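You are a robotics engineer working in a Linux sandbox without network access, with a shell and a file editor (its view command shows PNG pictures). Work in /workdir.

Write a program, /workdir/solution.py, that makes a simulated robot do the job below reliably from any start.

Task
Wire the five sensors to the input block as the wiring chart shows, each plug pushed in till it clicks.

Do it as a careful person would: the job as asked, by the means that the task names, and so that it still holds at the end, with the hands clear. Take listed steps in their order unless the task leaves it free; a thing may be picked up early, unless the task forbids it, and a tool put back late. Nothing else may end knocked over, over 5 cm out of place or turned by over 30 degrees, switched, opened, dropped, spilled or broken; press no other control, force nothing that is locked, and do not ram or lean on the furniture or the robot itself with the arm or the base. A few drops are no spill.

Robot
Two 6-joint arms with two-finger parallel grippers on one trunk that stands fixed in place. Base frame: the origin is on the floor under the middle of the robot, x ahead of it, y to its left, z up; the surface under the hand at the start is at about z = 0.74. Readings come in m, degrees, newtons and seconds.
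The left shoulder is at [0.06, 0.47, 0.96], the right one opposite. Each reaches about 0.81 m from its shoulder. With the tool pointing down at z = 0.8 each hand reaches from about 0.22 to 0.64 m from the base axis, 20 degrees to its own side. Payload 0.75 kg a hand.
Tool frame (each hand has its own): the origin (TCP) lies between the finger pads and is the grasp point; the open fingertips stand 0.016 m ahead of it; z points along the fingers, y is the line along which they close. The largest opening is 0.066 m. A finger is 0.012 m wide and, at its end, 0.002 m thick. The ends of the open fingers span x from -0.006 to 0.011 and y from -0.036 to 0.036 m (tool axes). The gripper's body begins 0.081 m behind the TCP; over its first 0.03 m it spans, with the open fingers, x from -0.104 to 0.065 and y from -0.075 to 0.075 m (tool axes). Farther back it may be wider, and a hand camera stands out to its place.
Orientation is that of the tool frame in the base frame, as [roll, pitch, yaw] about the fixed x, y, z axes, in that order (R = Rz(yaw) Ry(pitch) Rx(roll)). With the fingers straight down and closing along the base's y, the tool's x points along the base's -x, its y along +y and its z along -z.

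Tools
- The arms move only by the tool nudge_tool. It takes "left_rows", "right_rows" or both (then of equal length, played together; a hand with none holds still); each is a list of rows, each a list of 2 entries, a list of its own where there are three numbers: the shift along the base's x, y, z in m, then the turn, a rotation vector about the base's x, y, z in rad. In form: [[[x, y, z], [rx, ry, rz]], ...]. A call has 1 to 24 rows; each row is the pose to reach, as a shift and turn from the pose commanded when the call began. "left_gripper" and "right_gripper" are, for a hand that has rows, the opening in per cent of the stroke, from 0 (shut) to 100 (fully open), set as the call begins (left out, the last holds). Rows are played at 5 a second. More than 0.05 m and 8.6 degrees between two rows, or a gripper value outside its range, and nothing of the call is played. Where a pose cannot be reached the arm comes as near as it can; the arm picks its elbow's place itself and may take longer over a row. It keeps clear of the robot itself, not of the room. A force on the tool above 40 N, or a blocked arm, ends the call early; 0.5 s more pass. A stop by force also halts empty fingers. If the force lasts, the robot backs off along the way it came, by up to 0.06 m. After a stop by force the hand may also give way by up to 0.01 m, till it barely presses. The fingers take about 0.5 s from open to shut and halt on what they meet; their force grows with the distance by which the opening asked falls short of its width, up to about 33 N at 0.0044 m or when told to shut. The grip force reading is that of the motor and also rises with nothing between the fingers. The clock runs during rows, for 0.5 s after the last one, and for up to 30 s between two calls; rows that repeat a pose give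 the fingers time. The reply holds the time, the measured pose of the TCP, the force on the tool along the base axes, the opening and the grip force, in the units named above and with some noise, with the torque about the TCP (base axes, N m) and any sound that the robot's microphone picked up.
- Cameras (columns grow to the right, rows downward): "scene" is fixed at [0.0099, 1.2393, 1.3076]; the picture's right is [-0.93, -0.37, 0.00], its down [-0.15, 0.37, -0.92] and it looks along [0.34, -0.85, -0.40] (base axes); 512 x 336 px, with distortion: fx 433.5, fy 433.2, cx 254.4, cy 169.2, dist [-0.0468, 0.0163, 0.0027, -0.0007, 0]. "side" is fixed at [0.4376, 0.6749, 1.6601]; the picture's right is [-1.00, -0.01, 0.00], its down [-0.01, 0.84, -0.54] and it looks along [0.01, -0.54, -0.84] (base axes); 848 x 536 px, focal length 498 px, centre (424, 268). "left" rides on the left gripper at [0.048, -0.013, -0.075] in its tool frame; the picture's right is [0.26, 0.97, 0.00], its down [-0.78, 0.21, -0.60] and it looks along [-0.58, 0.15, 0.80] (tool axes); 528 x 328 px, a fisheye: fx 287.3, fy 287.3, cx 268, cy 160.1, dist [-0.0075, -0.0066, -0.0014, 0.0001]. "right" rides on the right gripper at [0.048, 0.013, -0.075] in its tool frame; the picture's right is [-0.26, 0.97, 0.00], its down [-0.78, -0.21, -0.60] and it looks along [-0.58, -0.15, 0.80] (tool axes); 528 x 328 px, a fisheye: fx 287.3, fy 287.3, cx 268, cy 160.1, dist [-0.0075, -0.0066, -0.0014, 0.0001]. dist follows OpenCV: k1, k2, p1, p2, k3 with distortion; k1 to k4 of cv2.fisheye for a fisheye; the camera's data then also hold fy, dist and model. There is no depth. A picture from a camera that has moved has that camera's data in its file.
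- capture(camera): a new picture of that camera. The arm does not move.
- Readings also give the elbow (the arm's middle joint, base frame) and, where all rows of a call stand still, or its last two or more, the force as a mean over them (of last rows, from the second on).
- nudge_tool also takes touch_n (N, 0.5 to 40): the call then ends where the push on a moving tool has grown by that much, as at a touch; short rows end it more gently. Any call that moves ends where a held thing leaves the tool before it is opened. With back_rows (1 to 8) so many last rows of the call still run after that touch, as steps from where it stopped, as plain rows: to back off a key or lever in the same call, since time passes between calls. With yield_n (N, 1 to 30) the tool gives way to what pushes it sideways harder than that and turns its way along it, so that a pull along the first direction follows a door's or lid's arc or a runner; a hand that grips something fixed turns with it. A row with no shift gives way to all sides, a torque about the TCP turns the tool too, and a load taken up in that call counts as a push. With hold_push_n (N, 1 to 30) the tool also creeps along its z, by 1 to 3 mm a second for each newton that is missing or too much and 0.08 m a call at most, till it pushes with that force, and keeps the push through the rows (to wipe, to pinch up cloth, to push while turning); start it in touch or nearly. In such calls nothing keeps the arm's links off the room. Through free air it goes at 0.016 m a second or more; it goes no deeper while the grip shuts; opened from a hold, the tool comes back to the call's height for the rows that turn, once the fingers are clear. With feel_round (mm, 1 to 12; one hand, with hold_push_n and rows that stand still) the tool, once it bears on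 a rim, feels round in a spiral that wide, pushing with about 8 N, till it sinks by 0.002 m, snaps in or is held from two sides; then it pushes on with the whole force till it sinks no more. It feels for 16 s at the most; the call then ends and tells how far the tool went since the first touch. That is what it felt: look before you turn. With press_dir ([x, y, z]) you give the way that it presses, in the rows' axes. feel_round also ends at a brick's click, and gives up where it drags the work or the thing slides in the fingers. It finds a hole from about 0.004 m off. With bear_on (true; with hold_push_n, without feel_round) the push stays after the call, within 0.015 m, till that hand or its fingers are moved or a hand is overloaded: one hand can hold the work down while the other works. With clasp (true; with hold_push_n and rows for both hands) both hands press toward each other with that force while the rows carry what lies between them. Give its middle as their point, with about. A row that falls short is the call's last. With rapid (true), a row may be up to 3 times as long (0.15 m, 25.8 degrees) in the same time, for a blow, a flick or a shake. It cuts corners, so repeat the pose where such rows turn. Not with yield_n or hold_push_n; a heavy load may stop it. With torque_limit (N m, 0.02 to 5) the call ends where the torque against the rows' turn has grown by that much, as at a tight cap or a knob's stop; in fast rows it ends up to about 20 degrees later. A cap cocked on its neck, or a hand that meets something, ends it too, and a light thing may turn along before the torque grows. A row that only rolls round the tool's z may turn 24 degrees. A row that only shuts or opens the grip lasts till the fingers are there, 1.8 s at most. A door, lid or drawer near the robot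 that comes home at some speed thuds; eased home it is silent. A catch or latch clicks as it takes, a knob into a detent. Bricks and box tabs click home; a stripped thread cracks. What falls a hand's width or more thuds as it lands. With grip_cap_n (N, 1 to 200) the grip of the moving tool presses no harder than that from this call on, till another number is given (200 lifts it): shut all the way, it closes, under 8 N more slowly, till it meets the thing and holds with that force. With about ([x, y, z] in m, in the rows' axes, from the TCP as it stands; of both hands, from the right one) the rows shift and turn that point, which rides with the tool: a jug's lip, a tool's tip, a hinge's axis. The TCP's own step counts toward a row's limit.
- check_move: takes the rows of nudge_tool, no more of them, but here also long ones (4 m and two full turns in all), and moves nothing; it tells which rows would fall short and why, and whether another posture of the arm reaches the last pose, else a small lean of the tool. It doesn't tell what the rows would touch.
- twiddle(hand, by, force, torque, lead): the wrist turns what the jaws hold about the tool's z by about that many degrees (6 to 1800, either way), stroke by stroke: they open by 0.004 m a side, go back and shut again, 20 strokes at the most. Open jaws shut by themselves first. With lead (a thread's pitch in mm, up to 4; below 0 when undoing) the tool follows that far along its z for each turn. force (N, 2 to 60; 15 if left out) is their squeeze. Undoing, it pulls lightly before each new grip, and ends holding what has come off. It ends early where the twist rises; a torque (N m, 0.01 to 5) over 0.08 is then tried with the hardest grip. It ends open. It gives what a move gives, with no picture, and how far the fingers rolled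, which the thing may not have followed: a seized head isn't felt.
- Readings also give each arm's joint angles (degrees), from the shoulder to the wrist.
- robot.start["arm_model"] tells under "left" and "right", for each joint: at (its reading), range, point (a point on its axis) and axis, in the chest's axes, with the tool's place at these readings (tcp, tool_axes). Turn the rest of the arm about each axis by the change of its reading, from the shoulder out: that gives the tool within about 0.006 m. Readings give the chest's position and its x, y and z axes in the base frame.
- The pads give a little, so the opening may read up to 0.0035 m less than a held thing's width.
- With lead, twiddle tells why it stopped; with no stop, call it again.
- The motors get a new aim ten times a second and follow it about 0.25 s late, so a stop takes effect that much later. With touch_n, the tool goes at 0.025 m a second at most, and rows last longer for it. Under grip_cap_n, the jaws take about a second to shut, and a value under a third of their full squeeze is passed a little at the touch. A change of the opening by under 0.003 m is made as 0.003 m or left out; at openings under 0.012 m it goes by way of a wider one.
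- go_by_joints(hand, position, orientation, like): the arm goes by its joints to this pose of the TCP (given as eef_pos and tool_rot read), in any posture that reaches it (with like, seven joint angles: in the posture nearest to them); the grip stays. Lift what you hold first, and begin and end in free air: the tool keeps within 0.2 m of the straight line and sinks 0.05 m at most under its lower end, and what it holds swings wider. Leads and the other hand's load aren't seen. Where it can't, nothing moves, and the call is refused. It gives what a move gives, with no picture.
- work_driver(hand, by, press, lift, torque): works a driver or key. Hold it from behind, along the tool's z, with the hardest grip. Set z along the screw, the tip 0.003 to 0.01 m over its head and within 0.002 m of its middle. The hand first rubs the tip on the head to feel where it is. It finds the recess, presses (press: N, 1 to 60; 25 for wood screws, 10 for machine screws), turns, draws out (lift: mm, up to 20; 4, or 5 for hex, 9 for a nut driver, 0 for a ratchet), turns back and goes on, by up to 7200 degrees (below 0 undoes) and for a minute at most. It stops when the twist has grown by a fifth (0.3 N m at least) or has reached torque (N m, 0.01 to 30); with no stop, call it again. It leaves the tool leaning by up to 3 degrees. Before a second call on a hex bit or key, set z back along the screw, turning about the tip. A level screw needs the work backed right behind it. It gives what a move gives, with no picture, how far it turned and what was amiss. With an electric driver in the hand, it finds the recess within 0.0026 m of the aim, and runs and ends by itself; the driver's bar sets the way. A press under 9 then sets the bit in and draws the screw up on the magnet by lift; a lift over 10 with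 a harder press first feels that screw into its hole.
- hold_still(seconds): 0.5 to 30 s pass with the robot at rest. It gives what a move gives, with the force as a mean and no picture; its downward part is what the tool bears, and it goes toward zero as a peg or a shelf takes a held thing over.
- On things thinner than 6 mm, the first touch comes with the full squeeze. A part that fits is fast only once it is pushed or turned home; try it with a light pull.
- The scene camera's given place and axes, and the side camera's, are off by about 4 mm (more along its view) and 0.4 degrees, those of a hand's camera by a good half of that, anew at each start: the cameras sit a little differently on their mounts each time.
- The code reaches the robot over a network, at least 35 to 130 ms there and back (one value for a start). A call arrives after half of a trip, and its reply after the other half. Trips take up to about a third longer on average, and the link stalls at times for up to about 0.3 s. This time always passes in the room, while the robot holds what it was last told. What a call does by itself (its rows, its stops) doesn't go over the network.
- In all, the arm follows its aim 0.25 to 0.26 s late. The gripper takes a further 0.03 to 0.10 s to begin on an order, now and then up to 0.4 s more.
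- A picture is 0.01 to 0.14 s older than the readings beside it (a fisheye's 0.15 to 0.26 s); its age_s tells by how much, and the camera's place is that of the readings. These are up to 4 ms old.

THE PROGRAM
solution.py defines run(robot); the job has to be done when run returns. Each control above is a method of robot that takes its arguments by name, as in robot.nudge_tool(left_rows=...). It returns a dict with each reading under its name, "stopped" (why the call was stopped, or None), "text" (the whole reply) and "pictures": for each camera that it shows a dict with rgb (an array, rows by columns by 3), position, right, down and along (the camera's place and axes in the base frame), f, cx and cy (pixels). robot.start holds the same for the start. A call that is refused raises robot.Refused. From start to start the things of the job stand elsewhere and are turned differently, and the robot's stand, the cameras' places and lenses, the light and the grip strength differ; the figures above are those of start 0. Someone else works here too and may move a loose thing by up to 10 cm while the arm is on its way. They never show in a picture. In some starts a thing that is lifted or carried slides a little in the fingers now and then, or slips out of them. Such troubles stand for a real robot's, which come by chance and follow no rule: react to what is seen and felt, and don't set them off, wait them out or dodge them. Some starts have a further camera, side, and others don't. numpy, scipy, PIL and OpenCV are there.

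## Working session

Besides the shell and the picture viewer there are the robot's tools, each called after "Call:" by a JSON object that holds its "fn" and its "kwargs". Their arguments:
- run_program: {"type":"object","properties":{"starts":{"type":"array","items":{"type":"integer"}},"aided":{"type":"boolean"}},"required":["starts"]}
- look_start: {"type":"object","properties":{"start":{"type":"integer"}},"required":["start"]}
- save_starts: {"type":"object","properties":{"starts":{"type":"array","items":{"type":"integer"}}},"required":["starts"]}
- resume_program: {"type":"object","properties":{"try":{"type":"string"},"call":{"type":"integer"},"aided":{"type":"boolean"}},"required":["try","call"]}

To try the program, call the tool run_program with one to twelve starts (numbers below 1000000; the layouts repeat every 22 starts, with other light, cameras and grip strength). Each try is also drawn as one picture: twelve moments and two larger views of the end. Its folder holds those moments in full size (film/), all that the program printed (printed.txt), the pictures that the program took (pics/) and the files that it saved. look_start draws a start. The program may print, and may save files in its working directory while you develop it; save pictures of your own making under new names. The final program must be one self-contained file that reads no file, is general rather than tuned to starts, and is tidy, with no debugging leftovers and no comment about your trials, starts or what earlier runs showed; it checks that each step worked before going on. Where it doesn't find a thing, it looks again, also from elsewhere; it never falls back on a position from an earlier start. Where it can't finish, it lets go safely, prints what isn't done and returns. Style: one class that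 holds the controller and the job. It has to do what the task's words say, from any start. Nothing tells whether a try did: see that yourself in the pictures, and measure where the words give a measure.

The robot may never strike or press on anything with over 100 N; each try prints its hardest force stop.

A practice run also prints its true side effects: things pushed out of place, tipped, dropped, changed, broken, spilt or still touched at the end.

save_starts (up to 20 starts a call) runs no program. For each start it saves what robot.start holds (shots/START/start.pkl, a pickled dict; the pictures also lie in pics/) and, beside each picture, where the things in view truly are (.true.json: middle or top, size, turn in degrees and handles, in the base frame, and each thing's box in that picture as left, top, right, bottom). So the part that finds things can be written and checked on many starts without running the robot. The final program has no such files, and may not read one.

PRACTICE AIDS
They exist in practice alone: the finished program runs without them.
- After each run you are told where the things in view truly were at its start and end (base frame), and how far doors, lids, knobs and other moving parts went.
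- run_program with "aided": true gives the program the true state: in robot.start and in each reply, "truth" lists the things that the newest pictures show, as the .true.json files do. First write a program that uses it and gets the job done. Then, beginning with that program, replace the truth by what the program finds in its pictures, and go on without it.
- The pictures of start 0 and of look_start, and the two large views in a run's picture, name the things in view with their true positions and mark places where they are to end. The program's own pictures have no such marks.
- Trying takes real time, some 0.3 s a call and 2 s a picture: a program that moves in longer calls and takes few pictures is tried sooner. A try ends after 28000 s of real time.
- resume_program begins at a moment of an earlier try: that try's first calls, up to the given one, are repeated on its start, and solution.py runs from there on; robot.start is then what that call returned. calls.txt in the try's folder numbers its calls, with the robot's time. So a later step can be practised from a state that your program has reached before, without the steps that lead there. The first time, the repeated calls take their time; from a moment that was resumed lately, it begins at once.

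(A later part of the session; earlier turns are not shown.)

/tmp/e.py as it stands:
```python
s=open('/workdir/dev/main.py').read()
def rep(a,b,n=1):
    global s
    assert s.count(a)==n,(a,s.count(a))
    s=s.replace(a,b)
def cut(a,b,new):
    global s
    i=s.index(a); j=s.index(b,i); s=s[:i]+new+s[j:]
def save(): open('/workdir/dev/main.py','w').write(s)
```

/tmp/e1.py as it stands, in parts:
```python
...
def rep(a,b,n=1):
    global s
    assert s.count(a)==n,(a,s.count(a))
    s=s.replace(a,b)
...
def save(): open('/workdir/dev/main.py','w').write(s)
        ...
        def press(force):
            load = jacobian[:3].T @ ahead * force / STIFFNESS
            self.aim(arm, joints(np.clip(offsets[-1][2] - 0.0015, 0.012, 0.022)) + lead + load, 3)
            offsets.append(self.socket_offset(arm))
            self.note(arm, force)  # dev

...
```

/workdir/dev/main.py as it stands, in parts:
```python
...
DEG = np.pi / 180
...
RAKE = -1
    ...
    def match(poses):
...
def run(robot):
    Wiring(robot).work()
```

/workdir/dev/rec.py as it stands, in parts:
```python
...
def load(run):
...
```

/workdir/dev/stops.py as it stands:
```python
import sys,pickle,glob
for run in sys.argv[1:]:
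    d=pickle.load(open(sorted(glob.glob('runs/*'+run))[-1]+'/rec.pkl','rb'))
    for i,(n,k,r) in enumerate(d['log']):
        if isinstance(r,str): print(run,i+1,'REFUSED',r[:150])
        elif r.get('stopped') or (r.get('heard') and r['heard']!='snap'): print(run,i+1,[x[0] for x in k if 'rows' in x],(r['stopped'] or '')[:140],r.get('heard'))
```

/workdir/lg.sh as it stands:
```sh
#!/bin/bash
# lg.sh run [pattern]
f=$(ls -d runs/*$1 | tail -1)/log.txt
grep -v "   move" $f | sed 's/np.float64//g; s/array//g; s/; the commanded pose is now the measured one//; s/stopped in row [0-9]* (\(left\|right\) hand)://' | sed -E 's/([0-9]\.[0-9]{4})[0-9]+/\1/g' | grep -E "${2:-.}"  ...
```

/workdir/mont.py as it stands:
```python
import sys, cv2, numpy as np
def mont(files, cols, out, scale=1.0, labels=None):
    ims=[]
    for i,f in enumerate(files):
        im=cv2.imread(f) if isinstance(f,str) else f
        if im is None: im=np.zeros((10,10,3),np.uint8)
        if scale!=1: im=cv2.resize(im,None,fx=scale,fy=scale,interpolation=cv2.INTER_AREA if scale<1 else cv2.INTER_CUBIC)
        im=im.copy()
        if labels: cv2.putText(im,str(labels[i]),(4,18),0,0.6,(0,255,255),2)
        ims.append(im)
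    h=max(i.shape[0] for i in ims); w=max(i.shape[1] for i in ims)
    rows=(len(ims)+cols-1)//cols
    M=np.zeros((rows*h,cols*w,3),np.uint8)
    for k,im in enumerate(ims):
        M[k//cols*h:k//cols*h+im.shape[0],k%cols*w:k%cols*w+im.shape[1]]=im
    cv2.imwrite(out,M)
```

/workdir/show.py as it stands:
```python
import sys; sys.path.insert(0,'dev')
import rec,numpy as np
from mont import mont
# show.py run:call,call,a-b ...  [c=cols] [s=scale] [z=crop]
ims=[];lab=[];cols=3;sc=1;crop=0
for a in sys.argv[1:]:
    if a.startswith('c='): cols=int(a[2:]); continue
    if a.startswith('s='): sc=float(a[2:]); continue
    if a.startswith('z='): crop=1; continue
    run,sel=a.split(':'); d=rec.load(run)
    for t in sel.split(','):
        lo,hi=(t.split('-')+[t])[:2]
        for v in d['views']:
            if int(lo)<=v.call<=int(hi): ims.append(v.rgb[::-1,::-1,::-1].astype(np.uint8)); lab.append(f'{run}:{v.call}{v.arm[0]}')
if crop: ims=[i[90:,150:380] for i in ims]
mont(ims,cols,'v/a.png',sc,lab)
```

Call:
{"fn": "run_program", "kwargs": {"starts": [56,6], "aided": true}}

```text
start 56: the program ran to its end; ended at 617 s after 421 calls; force stops 1, the hardest at 40 N; side effects: none; picture: runs/020_start56/film.png
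truly, at the start (base frame, m): sensor lead middle [0.316, 0.105, 0.743]; sensor plug middle [0.317, 0.44, 0.747], turned 0.0 degrees; sensor plug middle [0.315, -0.23, 0.747], turned 180.0 degrees; sensor lead middle [0.37, 0.165, 0.745]; sensor plug middle [0.372, 0.5, 0.747], turned 180.0 degrees; sensor plug middle [0.348, -0.167, 0.746], turned -13.0 degrees; sensor lead middle [0.335, 0.018, 0.745]; sensor plug middle [0.385, 0.347, 0.746], turned 167.0 degrees; sensor plug middle [0.328, -0.316, 0.746], turned -1.0 degrees; sensor lead middle [0.389, 0.055, 0.743]; sensor plug middle [0.419, 0.388, 0.747], turned -5.0 degrees; sensor plug middle [0.358, -0.279, 0.747], turned 176.0 degrees; sensor lead middle [0.443, 0.045, 0.743]; sensor plug middle [0.457, 0.38, 0.747], turned 179.0 degrees; sensor plug middle [0.431, -0.289, 0.747], turned 178.0 degrees
truly, at the end (base frame, m): sensor lead middle [0.386, 0.04, 0.767]; sensor plug middle [0.5, 0.293, 0.79], turned -89.0 degrees; sensor plug middle [0.5, -0.21, 0.79], turned 49.0 degrees; sensor lead middle [0.396, 0.139, 0.763]; sensor plug middle [0.499, 0.397, 0.79], turned 92.0 degrees; sensor plug middle [0.499, -0.125, 0.789], turned 88.0 degrees; sensor lead middle [0.354, 0.055, 0.758]; sensor plug middle [0.499, 0.241, 0.789], turned 96.0 degrees; sensor plug middle [0.5, -0.084, 0.79], turned 89.0 degrees; sensor lead middle [0.39, 0.201, 0.76]; sensor plug middle [0.499, 0.449, 0.79], turned 24.0 degrees; sensor plug middle [0.5, -0.042, 0.79], turned 104.0 degrees; sensor lead middle [0.373, 0.133, 0.759]; sensor plug middle [0.5, 0.345, 0.79], turned 89.0 degrees; sensor plug middle [0.5, 0.0, 0.79], turned -92.0 degrees

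start 6: the program ran to its end; ended at 624 s after 412 calls; force stops 0; side effects: none; picture: runs/020_start6/film.png
truly, at the start (base frame, m): sensor lead middle [0.31, 0.066, 0.743]; sensor plug middle [0.309, 0.401, 0.747], turned 0.0 degrees; sensor plug middle [0.311, -0.269, 0.747], turned -179.0 degrees; sensor lead middle [0.368, 0.121, 0.743]; sensor plug middle [0.371, 0.455, 0.747], turned -180.0 degrees; sensor plug middle [0.365, -0.214, 0.747], turned 180.0 degrees; sensor lead middle [0.415, 0.014, 0.743]; sensor plug middle [0.403, 0.349, 0.747], turned -174.0 degrees; sensor plug middle [0.426, -0.321, 0.747], turned -178.0 degrees; sensor lead middle [0.464, 0.156, 0.743]; sensor plug middle [0.46, 0.491, 0.746], turned 0.0 degrees; sensor plug middle [0.47, -0.178, 0.746], turned -173.0 degrees; sensor lead middle [0.467, 0.004, 0.744]; sensor plug middle [0.449, 0.337, 0.746], turned 0.0 degrees; sensor plug middle [0.498, -0.329, 0.746], turned -177.0 degrees; wiring chart middle [0.665, 0.094, 0.873], turned -92.0 degrees
truly, at the end (base frame, m): sensor lead middle [0.387, -0.009, 0.76]; sensor plug middle [0.499, 0.243, 0.789], turned -7.0 degrees; sensor plug middle [0.5, -0.26, 0.79], turned -99.0 degrees; sensor lead middle [0.398, 0.088, 0.76]; sensor plug middle [0.499, 0.347, 0.789], turned 29.0 degrees; sensor plug middle [0.5, -0.176, 0.79], turned 152.0 degrees; sensor lead middle [0.369, 0.052, 0.753]; sensor plug middle [0.499, 0.191, 0.789], turned 17.0 degrees; sensor plug middle [0.5, -0.134, 0.79], turned 143.0 degrees; sensor lead middle [0.411, 0.145, 0.756]; sensor plug middle [0.499, 0.399, 0.789], turned 66.0 degrees; sensor plug middle [0.5, -0.092, 0.79], turned 108.0 degrees; sensor lead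 middle [0.437, 0.112, 0.759]; sensor plug middle [0.499, 0.295, 0.79], turned -87.0 degrees; sensor plug middle [0.5, -0.05, 0.79], turned -92.0 degrees; wiring chart middle [0.665, 0.094, 0.873], turned -92.0 degrees
```

```bash
cd /workdir && ./lg.sh 020_start56 "pick|lowest|deeper|place" 140 | head -22;  for s in 56 6; do ./lg.sh 020_start$s "lowest|place" 100 | paste - - | cut -c1-130; done; python3 dev/stops.py 020_start56 | cut -c1-130; python3 dev/t28.py 020 | grep -v "dF closed -\|dF closed [0-9]"; python3 dev/t26.py 020
```

```text
[45] pick left (([0.4594, 0.3987, 0.747 ]), 91, (0.92)) ((-1.0), (0.57), (([ 91.,  10., -12.]), 0.024, (0.038)))
[47]   deeper 0 0.033 [-7.9 -6.2 32.3] 0 0.0025
[48]   deeper 0 0.015 [-2.2 -2.7 14.8] 0 0.0025
[49]   deeper 0 0.005 [-1.2 -1.2  5.5] 0 0.0025
[50]   deeper 0 0.0015 [-0.5  0.2  1.7] 1 0.0025
[52]   deeper 0 0.0015 [-2.1 -0.1  1. ] -1 0.0244
[53]   deeper 0 0.0015 [-0.7  0.5  1.8] -1 0.0244
[54]   deeper 0 -0.0005 [0.2 3.5 0.7] 6 0.0246
[55]   lowest 0.0006 gap 0.012 [-7.  3.  6.]
[56]   place [ 2.1  0.6 12.7] ends [-1.5 -2.2]
[65] pick right (([ 0.4346, -0.2634,  0.747 ]), -93, (0.94)) ((-1.0), (0.0), (([-93.,  17.,   0.]), 0.024, (0.038)))
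[67]   deeper 0 0.033 [ 0.2  9.6 32.7] 0 0.0028
[68]   deeper 0 0.015 [-0.6  4.6 16. ] 1 0.0028
[69]   deeper 0 0.005 [-0.2  1.3  5.4] 0 0.0028
[70]   deeper 0 0.0015 [-1.8  0.2  0.5] 2 0.0028
[72]   deeper 0 0.0015 [ 2.4 -1.1  2.4] 0 0.0238
[73]   deeper 0 0.0015 [0.7 0.2 0.9] 0 0.0238
[74]   deeper 0 -0.0005 [ 0.4 -2.9  0.3] 2 0.0235
[75]   lowest 0.0003 gap 0.0126 [-0. -2.  7.]
[76]   place [ 2.  -0.9 11.4] ends [-0.5 -0.5]
[120] pick left (([0.421 , 0.4051, 0.747 ]), 86, (0.92)) ((-1.0), (0.0), (([86., 10.,  0.]), 0.024, (0.038)))
[122]   deeper 0 0.033 [-1.3 -5.9 33.2] -1 0.0017
[55]   lowest 0.0006 gap 0.012 [-7.  3.  6.]	[56]   place [ 2.1  0.6 12.7] ends [-1.5 -2.2]
[75]   lowest 0.0003 gap 0.0126 [-0. -2.  7.]	[76]   place [ 2.  -0.9 11.4] ends [-0.5 -0.5]
[130]   lowest 0.0005 gap 0.0126 [-6.  3.  6.]	[131]   place [ 2.   0.6 10.6] ends [-1.1 -1.8]
[149]   lowest 0.0003 gap 0.0126 [-5. -5.  4.]	[150]   place [-0.  -1.6 10.8] ends [-0.6 -0.8]
[211]   lowest 0.0009 gap 0.0118 [-5.  7. 10.]	[212]   place [ 4.3  0.2 10.7] ends [ 5.8 -0.8]
[230]   lowest 0.0002 gap 0.0118 [-4. -7.  6.]	[231]   place [ 1.4 -0.8 10.7] ends [-0.  -0.6]
[285]   lowest -0.0001 gap 0.0118 [-6. -7.  7.]	[286]   place [-0.7  1.9 10.7] ends [-1.4 -2.4]
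[304]   lowest 0.0 gap 0.0118 [-4.  2.  9.]	[305]   place [ 2.9 -0.4 10. ] ends [-1.8 -3. ]
[356]   lowest 0.0001 gap 0.0126 [-8.  2. 12.]	[357]   place [-0.1 -0.  10.5] ends [-0.4 -1.3]
[370]   lowest 0.0001 gap 0.0126 [-4. -4.  4.]	[371]   place [-0.6  0.5 10.8] ends [0.4 0.2]
[55]   lowest -0.0002 gap 0.0125 [-2. -0.  4.]	[56]   place [-0.9 -2.2 13.2] ends [-0.9 -2. ]
[75]   lowest 0.0009 gap 0.0118 [-7.  3.  5.]	[76]   place [-0.9 -0.3 12.6] ends [-0.1 -0.5]
[129]   lowest -0.0 gap 0.0125 [-6. -7.  4.]	[130]   place [ 0.4  0.4 10.3] ends [-1.2 -1.5]
[149]   lowest 0.0002 gap 0.0125 [-6.  1.  5.]	[150]   place [-1.3  1.8 10.9] ends [-0.5 -1. ]
[202]   lowest 0.0006 gap 0.0125 [-6.  4.  4.]	[203]   place [ 1.1  0.1 10.7] ends [-1.5 -2.1]
[221]   lowest 0.0 gap 0.0125 [-5. -3.  2.]	[222]   place [-0.5  0.8 10.7] ends [-1.2 -1.5]
[276]   lowest 0.0002 gap 0.0125 [-4. -4.  6.]	[277]   place [ 0.3  2.  10.3] ends [-2.  -2.5]
[295]   lowest -0.0001 gap 0.0125 [-8.  2.  8.]	[296]   place [-0.2 -0.1 10.5] ends [-0.8 -1.2]
[348]   lowest 0.0003 gap 0.0125 [-8.  3. 12.]	[349]   place [-0.6 -1.6 10.5] ends [-0.5 -1.3]
[362]   lowest -0.0 gap 0.0125 [-5. -6.  7.]	[363]   place [ 1.5  0.9 10.2] ends [-0.7 -0.8]
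020_start56 106 ['r'] stopped in row 5 (right hand): the arm was blocked; the commanded pose is now the measured one snap
020_start56 107 ['r'] stopped in row 5 (right hand): the arm was blocked; the commanded pose is now the measured one None
020_start56 180 ['r'] stopped in row 4 (right hand): the arm was blocked; the commanded pose is now the measured one None
020_start56 249 ['l'] stopped in row 5 (left hand): the force on the tool passed its limit at 40 N (the readings are from after th
020_start56 [[0.4, -0.4], [0.2, 0.1]]
020_start6 [[0.4, -0.8], [0.0, -0.1]]
left height, dF last, dF closed, tip err [ 0.4   4.54  5.4  -0.62] [0.34 2.86 3.06 0.55] [ 0.41 -0.25 -0.48  1.  ]
right height, dF last, dF closed, tip err [ 0.08  3.21  3.45 -0.03] [0.16 1.83 1.82 0.44] [ 0.82 -0.05 -0.02  1.  ]
left err+height -0.22 0.75 half 0.63
right err+height 0.05 0.58 half 0.51
click 20 approach err pct50/90/max [[1.2, 2.3, 3.0], [1.0, 1.7, 2.2], [1.0, 1.4, 1.8]] first [1.1 1.7 3.7]Traceback (most recent call last):
  File "/workdir/dev/t26.py", line 16, in <module>
    print(res,len(R),'approach err pct50/90/max',[np.percentile([np.linalg.norm(r[5][k]) for r in R],[50,90,100]).round(1).tolist() for k in (0,1,-1)],'first',np.percentile([np.linalg.norm(r[6]) for r in R],[50,90,100]).round(1))
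                                                  ~~~~~~~~~~~~~^^^^^^^^^^^^^^^^^^^^^^^^^^^^^^^^^^^^^^^^^^^^^^^^^^
    return _quantile_unchecked(
        a, q, axis, out, overwrite_input, method, keepdims, weights)
    return _ureduce(a,
                    func=_quantile_ureduce_func,
    ...<5 lines>...
                    overwrite_input=overwrite_input,
                    method=method)
    r = func(a, **kwargs)
    result = _quantile(arr,
                       quantiles=q,
    ...<2 lines>...
                       out=out,
                       weights=wgt)
    slices_having_nans = np.isnan(arr[-1, ...])
                                  ~~~^^^^^^^^^
IndexError: index -1 is out of bounds for axis 0 with size 0
```

```bash
cd /workdir && cat > dev/t29.py <<'EOF'
import re,glob,sys,pickle,numpy as np
for f in sorted(sum((glob.glob(f'runs/{p}_*/log.txt') for p in sys.argv[1:]),[])):
    d=pickle.load(open(f[:-7]+'rec.pkl','rb')); cur=[]
    for l in open(f):
        l=l.replace('np.float64','')
        m=re.match(r'\[(\d+)\] push (\w+) (\d) ([\d.]+) .*?\[([^\]]*)\]',l)
        if m:
            r=d['log'][int(m[1])-1][2]; p=np.array(r[m[2]+'_eef_pos'])
            t=min((t for t in r['truth'] if t['name']=='sensor plug'),key=lambda t:np.linalg.norm(t['centre']-p)) if r.get('truth') else dict(centre=[0])
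            cur.append(f"{m[4]}N {m[5].split()[0]} x{round(t['centre'][0]*1e3)%10} F{r[m[2]+'_ft_force'][0]:.0f}{'*' if r.get('heard') else ''}{' STOP' if r['stopped'] else ''}")
        m=re.match(r'\[(\d+)\] try (\w+) ',l)
        if m: print(m[1],m[2][0],' | '.join(cur[-3:])); cur=[]
EOF
python3 dev/t29.py 020
```

```text
95 l 18N -20.2 x5 F-28 | 22N -15.7 x9 F-26* | 22N -14.8 x0 F-36
108 r 18N -16.4 x7 F-26 | 22N -13.7 x0 F-4* STOP | 22N -11.5 x0 F-2 STOP
168 l 14N -17.9 x7 F-22 | 18N -14.8 x9 F-24* | 18N -14.5 x0 F-31
181 r 18N -17.6 x6 F-24 | 22N -12.9 x0 F-31* | 22N -12.9 x0 F7 STOP
250 l 18N -19.3 x6 F-27 | 22N -15.4 x9 F-28* | 22N -15.8 x9 F-6 STOP
263 r 18N -15.7 x8 F-25 | 22N -13.8 x0 F-34* | 22N -13.7 x0 F-35
323 l 14N -17.8 x8 F-20 | 18N -15.9 x9 F-25* | 18N -15.8 x9 F-33
334 r 10N -19.3 x5 F-16 | 14N -15.4 x9 F-20* | 14N -14.5 x9 F-22
390 l 18N -20. x6 F-27 | 22N -14.8 x8 F-24* | 22N -10.9 x0 F-36
403 r 18N -18.8 x5 F-26 | 22N -14.3 x0 F-27* | 22N -11.9 x0 F-32
95 l 14N -19.7 x5 F-23 | 18N -15.7 x9 F-24* | 18N -15.5 x9 F-30
107 r 14N -17. x8 F-23 | 18N -15.6 x0 F-30* | 18N -15.3 x0 F-33
169 l 14N -19.9 x5 F-23 | 18N -17. x8 F-21* | 18N -15.8 x9 F-28
180 r 10N -19.4 x5 F-18 | 14N -14.8 x0 F-22* | 14N -14.6 x0 F-21
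241 l 18N -20.6 x5 F-28 | 22N -16.3 x9 F-24* | 22N -16.2 x9 F-35
254 r 18N -17.7 x6 F-24 | 22N -14.6 x0 F-27* | 22N -14.4 x0 F-36
313 l 10N -20.5 x5 F-15 | 14N -16.8 x9 F-17* | 14N -15.9 x9 F-26
326 r 18N -18.8 x6 F-28 | 22N -14.6 x0 F-23* | 22N -14.3 x0 F-35
381 l 14N -21. x5 F-20 | 18N -17. x9 F-21* | 18N -16.6 x9 F-29
394 r 18N -18.4 x6 F-24 | 22N -14.6 x0 F-26* | 22N -14.5 x0 F-34
```

```bash
cd /workdir && cat /tmp/e.py - > /tmp/e1.py <<'EOF'
rep("press(np.clip(force, 14, 22))","press(14)")
rep("RAKE = -1\n","")
rep("cost=RAKE + 15","cost=0.4 + 15")
rep("cost, inner = 40 * abs(along + 0.004), []","cost, inner = 40 * abs(along + 0.004) + 5 * max(0, 0.86 - plug.score), []")
rep("spot = Record(place=place, yaw=arm.side * 90 * DEG, top=arm.table)","spot = Record(place=place, yaw=arm.side * 90 * DEG, score=1, top=arm.table)")
rep("if again or plan.run.any(): print","if again: print")
save()
EOF
python3 /tmp/e1.py; sed -i 's/^for res in (.click.,.rim.):/for res in sorted({r[3] for r in rows}):/' dev/t26.py; grep -l "pick [a-z]* None" runs/01[6-9]*/log.txt runs/02*/log.txt; grep -h "pick [a-z]* None" runs/01[6-9]*/log.txt | head; cat > sum.sh <<'EOF'
#!/bin/bash
# sum.sh batch : one line of near-failure counts per run
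for r in runs/$1_*; do f=$r/log.txt
echo "${r#runs/} tugs $(grep -c '\] tug' $f) empty $(grep -c 'tug \[\]' $f) picks $(grep -c '\] pick' $f) none $(grep -c 'pick [a-z]* None' $f) rakes $(grep '\] pick' $f | grep -vc 'float64(0.0)))$\|None') missed $(grep -c MISSED $f) noclick $(grep -c 'NO CLICK' $f) lay $(grep -c LAY $f) trouble $(grep -c TROUBLE $f) calib $(grep -c calibrated $f) rechecks $(grep -c recheck $f)"; done
python3 dev/stops.py $(cd runs; ls -d $1_*) | cut -c1-150
EOF
chmod +x sum.sh; ./sum.sh 020
```

```text
runs/016_start21/log.txt
[778] pick left None None
[804] pick left None None
[830] pick left None None
[856] pick left None None
[882] pick left None None
[908] pick left None None
[934] pick left None None
[960] pick left None None
[984] pick right None None
[1010] pick left None None
020_start56 tugs 4 empty 0 picks 10 none 0 rakes 10 missed 0 noclick 0 lay 0 trouble 0 calib 2 rechecks 2
020_start6 tugs 4 empty 0 picks 10 none 0 rakes 10 missed 0 noclick 0 lay 0 trouble 0 calib 2 rechecks 2
020_start56 106 ['r'] stopped in row 5 (right hand): the arm was blocked; the commanded pose is now the measured one snap
020_start56 107 ['r'] stopped in row 5 (right hand): the arm was blocked; the commanded pose is now the measured one None
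020_start56 180 ['r'] stopped in row 4 (right hand): the arm was blocked; the commanded pose is now the measured one None
020_start56 249 ['l'] stopped in row 5 (left hand): the force on the tool passed its limit at 40 N (the readings are from after the stop); the command
```

Call:
{"fn": "run_program", "kwargs": {"starts": [110,111,112,113,114,115,116,117,119,123], "aided": false}}

```text
start 110: the program ran to its end; ended at 596 s after 401 calls; force stops 0; side effects: none; picture: runs/021_start110/film.png
truly, at the start (base frame, m): sensor lead middle [0.353, 0.095, 0.744]; sensor plug middle [0.396, 0.426, 0.746], turned 170.0 degrees; sensor plug middle [0.34, -0.238, 0.746], turned -2.0 degrees; sensor lead middle [0.368, 0.172, 0.743]; sensor plug middle [0.346, 0.498, 0.747], turned -11.0 degrees; sensor plug middle [0.387, -0.158, 0.747], turned -176.0 degrees; sensor lead middle [0.484, 0.014, 0.743]; sensor plug middle [0.526, 0.346, 0.747], turned 175.0 degrees; sensor plug middle [0.428, -0.316, 0.747], turned 172.0 degrees; sensor lead middle [0.405, 0.098, 0.743]; sensor plug middle [0.412, 0.432, 0.747], turned 178.0 degrees; sensor plug middle [0.398, -0.237, 0.747], turned -3.0 degrees; sensor lead middle [0.453, 0.078, 0.744]; sensor plug middle [0.449, 0.412, 0.746], turned 2.0 degrees; sensor plug middle [0.51, -0.242, 0.747], turned -145.0 degrees
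truly, at the end (base frame, m): sensor lead middle [0.449, 0.135, 0.759]; sensor plug middle [0.55, 0.397, 0.789], turned 86.0 degrees; sensor plug middle [0.549, -0.126, 0.789], turned 96.0 degrees; sensor lead middle [0.398, 0.09, 0.757]; sensor plug middle [0.55, 0.241, 0.79], turned 80.0 degrees; sensor plug middle [0.55, -0.084, 0.79], turned -98.0 degrees; sensor lead middle [0.511, 0.147, 0.755]; sensor plug middle [0.55, 0.345, 0.79], turned 90.0 degrees; sensor plug middle [0.55, 0.0, 0.79], turned -93.0 degrees; sensor lead middle [0.439, 0.042, 0.757]; sensor plug middle [0.55, 0.293, 0.789], turned 86.0 degrees; sensor plug middle [0.55, -0.21, 0.79], turned 93.0 degrees; sensor lead middle [0.465, 0.199, 0.756]; sensor plug middle [0.55, 0.449, 0.789], turned -85.0 degrees; sensor plug middle [0.55, -0.042, 0.79], turned -91.0 degrees

start 111: the program ran to its end; ended at 639 s after 418 calls; force stops 0; side effects: none; picture: runs/021_start111/film.png
truly, at the start (base frame, m): sensor lead middle [0.251, 0.132, 0.743]; sensor plug middle [0.236, 0.467, 0.747], turned 2.0 degrees; sensor plug middle [0.266, -0.202, 0.747], turned -176.0 degrees; sensor lead middle [0.252, 0.195, 0.744]; sensor plug middle [0.281, 0.519, 0.746], turned -171.0 degrees; sensor plug middle [0.302, -0.108, 0.751], turned 32.0 degrees; sensor lead middle [0.294, 0.119, 0.745]; sensor plug middle [0.28, 0.444, 0.747], turned 8.0 degrees; sensor plug middle [0.323, -0.206, 0.746], turned 179.0 degrees; sensor lead middle [0.444, 0.195, 0.743]; sensor plug middle [0.439, 0.529, 0.747], turned 1.0 degrees; sensor plug middle [0.448, -0.14, 0.747], turned -179.0 degrees; sensor lead middle [0.334, 0.046, 0.743]; sensor plug middle [0.398, 0.372, 0.747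], turned 169.0 degrees; sensor plug middle [0.272, -0.28, 0.747], turned -8.0 degrees; wiring chart middle [0.658, 0.099, 0.873], turned -88.0 degrees
truly, at the end (base frame, m): sensor lead middle [0.345, 0.139, 0.764]; sensor plug middle [0.45, 0.397, 0.79], turned -88.0 degrees; sensor plug middle [0.45, -0.126, 0.79], turned -88.0 degrees; sensor lead middle [0.316, 0.13, 0.757]; sensor plug middle [0.45, 0.241, 0.79], turned 89.0 degrees; sensor plug middle [0.449, -0.084, 0.79], turned 89.0 degrees; sensor lead middle [0.343, 0.055, 0.761]; sensor plug middle [0.45, 0.293, 0.79], turned -88.0 degrees; sensor plug middle [0.45, -0.21, 0.79], turned -90.0 degrees; sensor lead middle [0.314, 0.141, 0.758]; sensor plug middle [0.449, 0.345, 0.789], turned 83.0 degrees; sensor plug middle [0.449, 0.0, 0.789], turned 95.0 degrees; sensor lead middle [0.346, 0.183, 0.756]; sensor plug middle [0.45, 0.448, 0.79], turned 88.0 degrees; sensor plug middle [0.45, -0.042, 0.79], turned 96.0 degrees
[51] MISSED right 0.0024
[138] MISSED left 0.0189

start 112: the program ran to its end; ended at 610 s after 411 calls; force stops 0; side effects: none; picture: runs/021_start112/film.png
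truly, at the start (base frame, m): sensor lead middle [0.313, 0.132, 0.743]; sensor plug middle [0.298, 0.466, 0.747], turned 1.0 degrees; sensor plug middle [0.352, -0.198, 0.747], turned -162.0 degrees; sensor lead middle [0.345, 0.188, 0.743]; sensor plug middle [0.334, 0.522, 0.747], turned -177.0 degrees; sensor plug middle [0.357, -0.147, 0.747], turned -178.0 degrees; sensor lead middle [0.287, -0.01, 0.743]; sensor plug middle [0.278, 0.324, 0.746], turned -3.0 degrees; sensor plug middle [0.294, -0.344, 0.746], turned -179.0 degrees; sensor lead middle [0.391, 0.132, 0.743]; sensor plug middle [0.377, 0.466, 0.747], turned 2.0 degrees; sensor plug middle [0.404, -0.203, 0.747], turned -177.0 degrees; sensor lead middle [0.377, -0.001, 0.743]; sensor plug middle [0.358, 0.333, 0.747], turned -176.0 degrees; sensor plug middle [0.397, -0.336, 0.747], turned -176.0 degrees
truly, at the end (base frame, m): sensor lead middle [0.389, 0.049, 0.76]; sensor plug middle [0.5, 0.293, 0.79], turned -89.0 degrees; sensor plug middle [0.5, -0.21, 0.79], turned -90.0 degrees; sensor lead middle [0.387, 0.207, 0.757]; sensor plug middle [0.5, 0.449, 0.79], turned -66.0 degrees; sensor plug middle [0.499, -0.041, 0.789], turned -135.0 degrees; sensor lead middle [0.361, 0.137, 0.76]; sensor plug middle [0.499, 0.345, 0.789], turned -85.0 degrees; sensor plug middle [0.5, 0.0, 0.789], turned -93.0 degrees; sensor lead middle [0.416, 0.1, 0.756]; sensor plug middle [0.5, 0.241, 0.79], turned -72.0 degrees; sensor plug middle [0.5, -0.084, 0.79], turned 124.0 degrees; sensor lead middle [0.393, 0.143, 0.763]; sensor plug middle [0.5, 0.397, 0.79], turned -85.0 degrees; sensor plug middle [0.5, -0.126, 0.79], turned -92.0 degrees
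[75] LAY DOWN right [ 0.337 -0.275  0.765]
[86] stray right [ 0.336 -0.278  0.747] [ 0.336 -0.289  0.747]

start 113: the program ran to its end; ended at 521 s after 367 calls; force stops 0; side effects: none; picture: runs/021_start113/film.png
truly, at the start (base frame, m): sensor lead middle [0.348, -0.031, 0.743]; sensor plug middle [0.339, 0.303, 0.747], turned 1.0 degrees; sensor plug middle [0.357, -0.366, 0.747], turned -177.0 degrees; sensor lead middle [0.386, 0.053, 0.743]; sensor plug middle [0.394, 0.387, 0.746], turned -178.0 degrees; sensor plug middle [0.386, -0.28, 0.746], turned 5.0 degrees; sensor lead middle [0.374, -0.032, 0.743]; sensor plug middle [0.374, 0.3, 0.747], turned -177.0 degrees; sensor plug middle [0.412, -0.36, 0.747], turned -175.0 degrees; sensor lead middle [0.463, -0.071, 0.743]; sensor plug middle [0.476, 0.264, 0.747], turned -3.0 degrees; sensor plug middle [0.449, -0.405, 0.747], turned 178.0 degrees; sensor lead middle [0.508, -0.01, 0.743]; sensor plug middle [0.532, 0.324, 0.747], turned 177.0 degrees; sensor plug middle [0.485, -0.344, 0.747], turned 176.0 degrees
truly, at the end (base frame, m): sensor lead middle [0.435, -0.109, 0.766]; sensor plug middle [0.549, 0.143, 0.789], turned -40.0 degrees; sensor plug middle [0.55, -0.36, 0.791], turned 82.0 degrees; sensor lead middle [0.407, -0.04, 0.757]; sensor plug middle [0.549, 0.092, 0.789], turned 84.0 degrees; sensor plug middle [0.55, -0.234, 0.79], turned 93.0 degrees; sensor lead middle [0.446, -0.014, 0.768]; sensor plug middle [0.549, 0.247, 0.789], turned 86.0 degrees; sensor plug middle [0.55, -0.276, 0.79], turned 91.0 degrees; sensor lead middle [0.44, 0.054, 0.756]; sensor plug middle [0.55, 0.299, 0.79], turned -84.0 degrees; sensor plug middle [0.55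, -0.192, 0.79], turned -162.0 degrees; sensor lead middle [0.407, 0.02, 0.757]; sensor plug middle [0.55, 0.195, 0.79], turned 88.0 degrees; sensor plug middle [0.55, -0.15, 0.79], turned 176.0 degrees

start 114: the program ran to its end; ended at 597 s after 399 calls; force stops 0; side effects: none; picture: runs/021_start114/film.png
truly, at the start (base frame, m): sensor lead middle [0.298, 0.085, 0.743]; sensor plug middle [0.299, 0.42, 0.747], turned 0.0 degrees; sensor plug middle [0.297, -0.249, 0.747], turned -179.0 degrees; sensor lead middle [0.343, 0.125, 0.743]; sensor plug middle [0.334, 0.46, 0.747], turned -178.0 degrees; sensor plug middle [0.354, -0.21, 0.747], turned -178.0 degrees; sensor lead middle [0.461, -0.032, 0.743]; sensor plug middle [0.476, 0.302, 0.747], turned 180.0 degrees; sensor plug middle [0.444, -0.367, 0.747], turned 177.0 degrees; sensor lead middle [0.397, 0.101, 0.744]; sensor plug middle [0.407, 0.43, 0.746], turned 2.0 degrees; sensor plug middle [0.436, -0.226, 0.748], turned -161.0 degrees; sensor lead middle [0.417, 0.035, 0.743]; sensor plug middle [0.442, 0.368, 0.746], turned 176.0 degrees; sensor plug middle [0.396, -0.295, 0.746], turned -16.0 degrees; wiring chart middle [0.708, 0.178, 0.873], turned -81.0 degrees
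truly, at the end (base frame, m): sensor lead middle [0.389, 0.001, 0.762]; sensor plug middle [0.5, 0.243, 0.79], turned -128.0 degrees; sensor plug middle [0.5, -0.26, 0.789], turned -175.0 degrees; sensor lead middle [0.394, 0.09, 0.763]; sensor plug middle [0.499, 0.347, 0.79], turned -68.0 degrees; sensor plug middle [0.5, -0.175, 0.789], turned -95.0 degrees; sensor lead middle [0.36, 0.101, 0.759]; sensor plug middle [0.499, 0.295, 0.789], turned -85.0 degrees; sensor plug middle [0.5, -0.05, 0.79], turned -92.0 degrees; sensor lead middle [0.385, 0.159, 0.758]; sensor plug middle [0.499, 0.399, 0.79], turned -87.0 degrees; sensor plug middle [0.5, -0.091, 0.79], turned -94.0 degrees; sensor lead middle [0.386, 0.048, 0.755]; sensor plug middle [0.5, 0.192, 0.79], turned 88.0 degrees; sensor plug middle [0.499, -0.134, 0.789], turned 97.0 degrees; wiring chart middle [0.708, 0.178, 0.873], turned -81.0 degrees
[77] LAY DOWN left [0.369 0.459 0.765]
[88] stray left [0.366 0.461 0.747] [0.362 0.463 0.747]

start 115: the program ran to its end; ended at 604 s after 391 calls; force stops 0; side effects: none; picture: runs/021_start115/film.png
truly, at the start (base frame, m): sensor lead middle [0.314, -0.091, 0.744]; sensor plug middle [0.319, 0.239, 0.747], turned -178.0 degrees; sensor plug middle [0.352, -0.421, 0.746], turned 6.0 degrees; sensor lead middle [0.268, 0.062, 0.743]; sensor plug middle [0.254, 0.394, 0.747], turned -176.0 degrees; sensor plug middle [0.316, -0.264, 0.747], turned -165.0 degrees; sensor lead middle [0.306, -0.013, 0.743]; sensor plug middle [0.325, 0.319, 0.746], turned -1.0 degrees; sensor plug middle [0.286, -0.344, 0.746], turned -170.0 degrees; sensor lead middle [0.388, 0.07, 0.743]; sensor plug middle [0.358, 0.397, 0.747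], turned -173.0 degrees; sensor plug middle [0.437, -0.254, 0.747], turned -8.0 degrees; sensor lead middle [0.42, 0.024, 0.744]; sensor plug middle [0.44, 0.357, 0.746], turned 176.0 degrees; sensor plug middle [0.401, -0.31, 0.746], turned -3.0 degrees; wiring chart middle [0.671, -0.003, 0.873], turned -78.0 degrees
truly, at the end (base frame, m): sensor lead middle [0.347, 0.037, 0.761]; sensor plug middle [0.45, 0.297, 0.79], turned 89.0 degrees; sensor plug middle [0.45, -0.226, 0.79], turned 90.0 degrees; sensor lead middle [0.338, -0.059, 0.764]; sensor plug middle [0.45, 0.193, 0.79], turned -89.0 degrees; sensor plug middle [0.45, -0.31, 0.79], turned -80.0 degrees; sensor lead middle [0.301, -0.013, 0.757]; sensor plug middle [0.45, 0.142, 0.79], turned -88.0 degrees; sensor plug middle [0.449, -0.184, 0.79], turned -91.0 degrees; sensor lead middle [0.356, 0.068, 0.756]; sensor plug middle [0.449, 0.245, 0.79], turned 77.0 degrees; sensor plug middle [0.45, -0.1, 0.79], turned 92.0 degrees; sensor lead middle [0.339, 0.108, 0.758]; sensor plug middle [0.449, 0.349, 0.79], turned 89.0 degrees; sensor plug middle [0.45, -0.142, 0.79], turned -104.0 degrees

start 116: the program ran to its end; ended at 597 s after 411 calls; force stops 0; side effects: none; picture: runs/021_start116/film.png
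truly, at the start (base frame, m): sensor lead middle [0.31, 0.066, 0.743]; sensor plug middle [0.309, 0.4, 0.747], turned 0.0 degrees; sensor plug middle [0.311, -0.269, 0.747], turned -179.0 degrees; sensor lead middle [0.368, 0.121, 0.743]; sensor plug middle [0.372, 0.455, 0.747], turned 180.0 degrees; sensor plug middle [0.365, -0.214, 0.747], turned 180.0 degrees; sensor lead middle [0.415, 0.014, 0.743]; sensor plug middle [0.403, 0.348, 0.747], turned -174.0 degrees; sensor plug middle [0.425, -0.321, 0.747], turned -178.0 degrees; sensor lead middle [0.464, 0.156, 0.743]; sensor plug middle [0.46, 0.49, 0.746], turned 0.0 degrees; sensor plug middle [0.47, -0.179, 0.746], turned -173.0 degrees; sensor lead middle [0.467, 0.004, 0.744]; sensor plug middle [0.45, 0.336, 0.746], turned 0.0 degrees; sensor plug middle [0.498, -0.329, 0.746], turned -177.0 degrees; wiring chart middle [0.665, 0.094, 0.873], turned -92.0 degrees
truly, at the end (base frame, m): sensor lead middle [0.385, -0.01, 0.764]; sensor plug middle [0.5, 0.243, 0.789], turned -85.0 degrees; sensor plug middle [0.5, -0.26, 0.79], turned -88.0 degrees; sensor lead middle [0.351, 0.05, 0.756]; sensor plug middle [0.499, 0.191, 0.789], turned 16.0 degrees; sensor plug middle [0.5, -0.134, 0.79], turned -101.0 degrees; sensor lead middle [0.396, 0.086, 0.76]; sensor plug middle [0.5, 0.347, 0.79], turned -89.0 degrees; sensor plug middle [0.5, -0.176, 0.79], turned -90.0 degrees; sensor lead middle [0.386, 0.155, 0.757]; sensor plug middle [0.499, 0.399, 0.79], turned 86.0 degrees; sensor plug middle [0.5, -0.092, 0.79], turned -122.0 degrees; sensor lead middle [0.443, 0.102, 0.759]; sensor plug middle [0.5, 0.295, 0.79], turned -89.0 degrees; sensor plug middle [0.5, -0.05, 0.79], turned -90.0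 degrees; wiring chart middle [0.665, 0.094, 0.873], turned -92.0 degrees

start 117: the program ran to its end; ended at 641 s after 417 calls; force stops 0; side effects: none; picture: runs/021_start117/film.png
truly, at the start (base frame, m): sensor lead middle [0.305, 0.037, 0.743]; sensor plug middle [0.313, 0.371, 0.747], turned -1.0 degrees; sensor plug middle [0.298, -0.298, 0.747], turned 180.0 degrees; sensor lead middle [0.345, 0.169, 0.743]; sensor plug middle [0.351, 0.503, 0.747], turned 180.0 degrees; sensor plug middle [0.342, -0.166, 0.747], turned 179.0 degrees; sensor lead middle [0.487, 0.015, 0.743]; sensor plug middle [0.476, 0.346, 0.747], turned 2.0 degrees; sensor plug middle [0.478, -0.318, 0.747], turned -180.0 degrees; sensor lead middle [0.467, 0.163, 0.743]; sensor plug middle [0.465, 0.498, 0.747], turned -1.0 degrees; sensor plug middle [0.472, -0.171, 0.747], turned -178.0 degrees; sensor lead middle [0.45, 0.096, 0.743]; sensor plug middle [0.441, 0.431, 0.747], turned -177.0 degrees; sensor plug middle [0.46, -0.239, 0.747], turned -178.0 degrees; wiring chart middle [0.748, 0.04, 0.873], turned -82.0 degrees
truly, at the end (base frame, m): sensor lead middle [0.389, 0.051, 0.762]; sensor plug middle [0.5, 0.293, 0.79], turned -97.0 degrees; sensor plug middle [0.5, -0.21, 0.79], turned 87.0 degrees; sensor lead middle [0.397, 0.138, 0.763]; sensor plug middle [0.5, 0.397, 0.79], turned 89.0 degrees; sensor plug middle [0.5, -0.126, 0.79], turned -91.0 degrees; sensor lead middle [0.361, 0.131, 0.765]; sensor plug middle [0.5, 0.345, 0.79], turned 89.0 degrees; sensor plug middle [0.5, 0.0, 0.79], turned -91.0 degrees; sensor lead middle [0.43, 0.112, 0.757]; sensor plug middle [0.5, 0.242, 0.79], turned -89.0 degrees; sensor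 plug middle [0.5, -0.084, 0.789], turned 95.0 degrees; sensor lead middle [0.394, 0.192, 0.76]; sensor plug middle [0.5, 0.449, 0.79], turned 89.0 degrees; sensor plug middle [0.5, -0.042, 0.79], turned -130.0 degrees
[225] LAY DOWN left [0.331 0.454 0.765]
[236] stray left [0.33  0.454 0.747] [0.324 0.457 0.747]

start 119: the program ran to its end; ended at 575 s after 393 calls; force stops 0; side effects: none; picture: runs/021_start119/film.png
truly, at the start (base frame, m): sensor lead middle [0.244, -0.057, 0.743]; sensor plug middle [0.267, 0.272, 0.747], turned -180.0 degrees; sensor plug middle [0.242, -0.388, 0.747], turned -177.0 degrees; sensor lead middle [0.286, -0.122, 0.744]; sensor plug middle [0.219, 0.203, 0.747], turned 22.0 degrees; sensor plug middle [0.323, -0.454, 0.746], turned -172.0 degrees; sensor lead middle [0.362, -0.116, 0.743]; sensor plug middle [0.355, 0.218, 0.747], turned -176.0 degrees; sensor plug middle [0.368, -0.451, 0.747], turned -179.0 degrees; sensor lead middle [0.329, -0.017, 0.743]; sensor plug middle [0.336, 0.317, 0.747], turned -2.0 degrees; sensor plug middle [0.35, -0.349, 0.747], turned -166.0 degrees; sensor lead middle [0.439, -0.196, 0.743]; sensor plug middle [0.393, 0.136, 0.747], turned -172.0 degrees; sensor plug middle [0.488, -0.527, 0.747], turned -171.0 degrees; wiring chart middle [0.686, -0.148, 0.873], turned -74.0 degrees
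truly, at the end (base frame, m): sensor lead middle [0.335, -0.109, 0.763]; sensor plug middle [0.45, 0.143, 0.79], turned -87.0 degrees; sensor plug middle [0.45, -0.36, 0.79], turned -89.0 degrees; sensor lead middle [0.338, 0.053, 0.761]; sensor plug middle [0.45, 0.299, 0.79], turned -87.0 degrees; sensor plug middle [0.45, -0.192, 0.79], turned -92.0 degrees; sensor lead middle [0.326, -0.048, 0.755]; sensor plug middle [0.45, 0.091, 0.789], turned 63.0 degrees; sensor plug middle [0.449, -0.234, 0.79], turned -77.0 degrees; sensor lead middle [0.345, -0.011, 0.758]; sensor plug middle [0.45, 0.247, 0.79], turned 89.0 degrees; sensor plug middle [0.449, -0.276, 0.791], turned -18.0 degrees; sensor lead middle [0.371, 0.001, 0.76]; sensor plug middle [0.45, 0.195, 0.79], turned 90.0 degrees; sensor plug middle [0.449, -0.151, 0.79], turned 101.0 degrees

start 123: the program ran to its end; ended at 619 s after 426 calls; force stops 0; side effects: none; picture: runs/021_start123/film.png
truly, at the start (base frame, m): sensor lead middle [0.339, 0.066, 0.743]; sensor plug middle [0.305, 0.399, 0.747], turned 6.0 degrees; sensor plug middle [0.374, -0.267, 0.747], turned 3.0 degrees; sensor lead middle [0.37, 0.253, 0.743]; sensor plug middle [0.374, 0.587, 0.747], turned 180.0 degrees; sensor plug middle [0.391, -0.08, 0.747], turned -168.0 degrees; sensor lead middle [0.423, 0.099, 0.744]; sensor plug middle [0.375, 0.42, 0.747], turned -173.0 degrees; sensor plug middle [0.494, -0.226, 0.747], turned -175.0 degrees; sensor lead middle [0.406, 0.18, 0.743]; sensor plug middle [0.41, 0.51, 0.746], turned 9.0 degrees; sensor plug middle [0.398, -0.153, 0.747], turned 177.0 degrees; sensor lead middle [0.461, 0.057, 0.743]; sensor plug middle [0.481, 0.387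, 0.746], turned -3.0 degrees; sensor plug middle [0.42, -0.272, 0.746], turned 178.0 degrees
truly, at the end (base frame, m): sensor lead middle [0.396, 0.185, 0.767]; sensor plug middle [0.5, 0.447, 0.79], turned 86.0 degrees; sensor plug middle [0.5, -0.076, 0.79], turned 92.0 degrees; sensor lead middle [0.351, 0.148, 0.757]; sensor plug middle [0.5, 0.291, 0.79], turned -95.0 degrees; sensor plug middle [0.5, -0.034, 0.79], turned -95.0 degrees; sensor lead middle [0.413, 0.169, 0.756]; sensor plug middle [0.5, 0.394, 0.789], turned 88.0 degrees; sensor plug middle [0.5, 0.049, 0.79], turned -80.0 degrees; sensor lead middle [0.395, 0.246, 0.756]; sensor plug middle [0.5, 0.499, 0.79], turned 72.0 degrees; sensor plug middle [0.5, 0.008, 0.789], turned -98.0 degrees; sensor lead middle [0.402, 0.087, 0.756]; sensor plug middle [0.5, 0.343, 0.79], turned -90.0 degrees; sensor plug middle [0.5, -0.16, 0.79], turned -93.0 degrees
```

```bash
cd /workdir; ./sum.sh 021; P="pick|lowest|deeper|place|firm|LAY|MISSED"; ./lg.sh 021_start111 "$P" 150 | sed -n '1,5p'; ./lg.sh 021_start111 "$P" 150 | grep -B3 -A4 "MISSED left";  ./lg.sh 021_start114 "$P" 150 | grep -B7 "LAY"; ./lg.sh 021_start117 "$P" 150 | grep -B7 "LAY"; python3 show.py 021_start111:45-48,128-136 021_start114:52-58,77 021_start117:195-205,225 c=4 s=0.75
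```

```text
021_start110 tugs 5 empty 0 picks 10 none 0 rakes 1 missed 0 noclick 0 lay 0 trouble 0 calib 2 rechecks 2
021_start111 tugs 6 empty 2 picks 12 none 0 rakes 2 missed 2 noclick 0 lay 0 trouble 0 calib 2 rechecks 2
021_start112 tugs 4 empty 0 picks 11 none 0 rakes 0 missed 0 noclick 0 lay 1 trouble 0 calib 2 rechecks 2
021_start113 tugs 4 empty 0 picks 10 none 0 rakes 0 missed 0 noclick 0 lay 0 trouble 0 calib 2 rechecks 2
021_start114 tugs 4 empty 0 picks 11 none 0 rakes 0 missed 0 noclick 0 lay 1 trouble 0 calib 2 rechecks 2
021_start115 tugs 5 empty 0 picks 10 none 0 rakes 1 missed 0 noclick 0 lay 0 trouble 0 calib 2 rechecks 2
021_start116 tugs 5 empty 1 picks 10 none 0 rakes 1 missed 0 noclick 0 lay 0 trouble 0 calib 2 rechecks 2
021_start117 tugs 5 empty 0 picks 11 none 0 rakes 1 missed 0 noclick 0 lay 1 trouble 0 calib 2 rechecks 2
021_start119 tugs 4 empty 0 picks 10 none 0 rakes 0 missed 0 noclick 0 lay 0 trouble 0 calib 2 rechecks 2
021_start123 tugs 6 empty 0 picks 10 none 0 rakes 2 missed 0 noclick 0 lay 0 trouble 0 calib 2 rechecks 2
021_start111 120 ['r'] stopped in row 4 (right hand): the arm was blocked; the commanded pose is now the measured one snap
021_start112 187 ['r'] stopped in row 5 (right hand): the arm was blocked; the commanded pose is now the measured one snap
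021_start117 108 ['r'] stopped in row 5 (right hand): the arm was blocked; the commanded pose is now the measured one snap
[45] pick right (([ 0.4339, -0.1343,  0.747 ]), -97, (0.65)) ((0.4), (4.26), (([-97.,  10.,  24.]), 0.019, (0.038)))
[50]   deeper 1 0.005 [ 0.2  4.7 11.7] 2 0.0024
[51]   deeper 2 0.005 [ 0.7  5.2 12.1] 2 0.0024
[51] MISSED right 0.0024
[64] pick right (([ 0.4349, -0.1349,  0.747 ]), -96, (0.66)) ((2.4), (4.26), (([-96.,  10.,  24.]), 0.019, (0.038)))
[98] firm left [0.1 0.1] 0.0119
[99] firm right [0.1 0.5] 0.0119
[134] pick left (([0.3979, 0.3732, 0.747 ]), 79, (0.85)) ((0.07), (0.45), (([79., 24., -6.]), 0.019, (0.0)))
[138] MISSED left 0.0189
[151] pick left (([0.3981, 0.3738, 0.747 ]), 80, (0.84)) ((2.09), (0.45), (([80., 24., -6.]), 0.019, (0.0)))
[157]   lowest 0.0022 gap 0.0121 [-4. -1. 11.]
[158]   place [-2.3  3.  16.2] ends [ 2.4 -0.1]
[167] pick right (([ 0.2657, -0.2562,  0.747 ]), -100, (0.93)) ((0.0), (0.0), (([-100.,   10.,    0.]), (0.024), (0.0)))
[51]   lowest 0.0013 gap 0.0119 [-7.  3.  6.]
[52]   place [-1.2  2.  14.5] ends [ 0.2 -0.4]
[61] pick right (([ 0.4359, -0.3412,  0.747 ]), -91, (0.95)) (0.0, (0.0), (([-91.,  10.,   0.]), (0.024), (0.0)))
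[67]   deeper 1 -0.0005 [1.3 0.9 0.2] 8 0.0245
[68]   lowest 0.0001 gap 0.0126 [-1.  1. 13.]
[69]   place [-1.5  2.  11. ] ends [0.6 0.5]
[77] firm left [-3.5 -3.8] 0.0119
[77] LAY DOWN left [0.369 0.459 0.765]
[161] firm right [0.3 0.1] 0.0124
[195] pick right (([ 0.4755, -0.1701,  0.747 ]), -91, (0.93)) (0.0, (0.0), (([-91.,  10.,   0.]), (0.024), (0.0)))
[201]   lowest -0.0 gap 0.0124 [3. 4. 8.]
[202]   place [-0.1  2.  10.4] ends [ 0.  -0.7]
[211] pick left (([0.4642, 0.4731, 0.747 ]), 89, (0.78)) ((0.4), (4.06), (([ 89., -28., -12.]), 0.019, (0.038)))
[221]   lowest -0.0001 gap 0.012 [-0.  0.  4.]
[222]   place [ 0.2  0.1 11.3] ends [-0.1 -0.8]
[225] LAY DOWN left [0.331 0.454 0.765]
```

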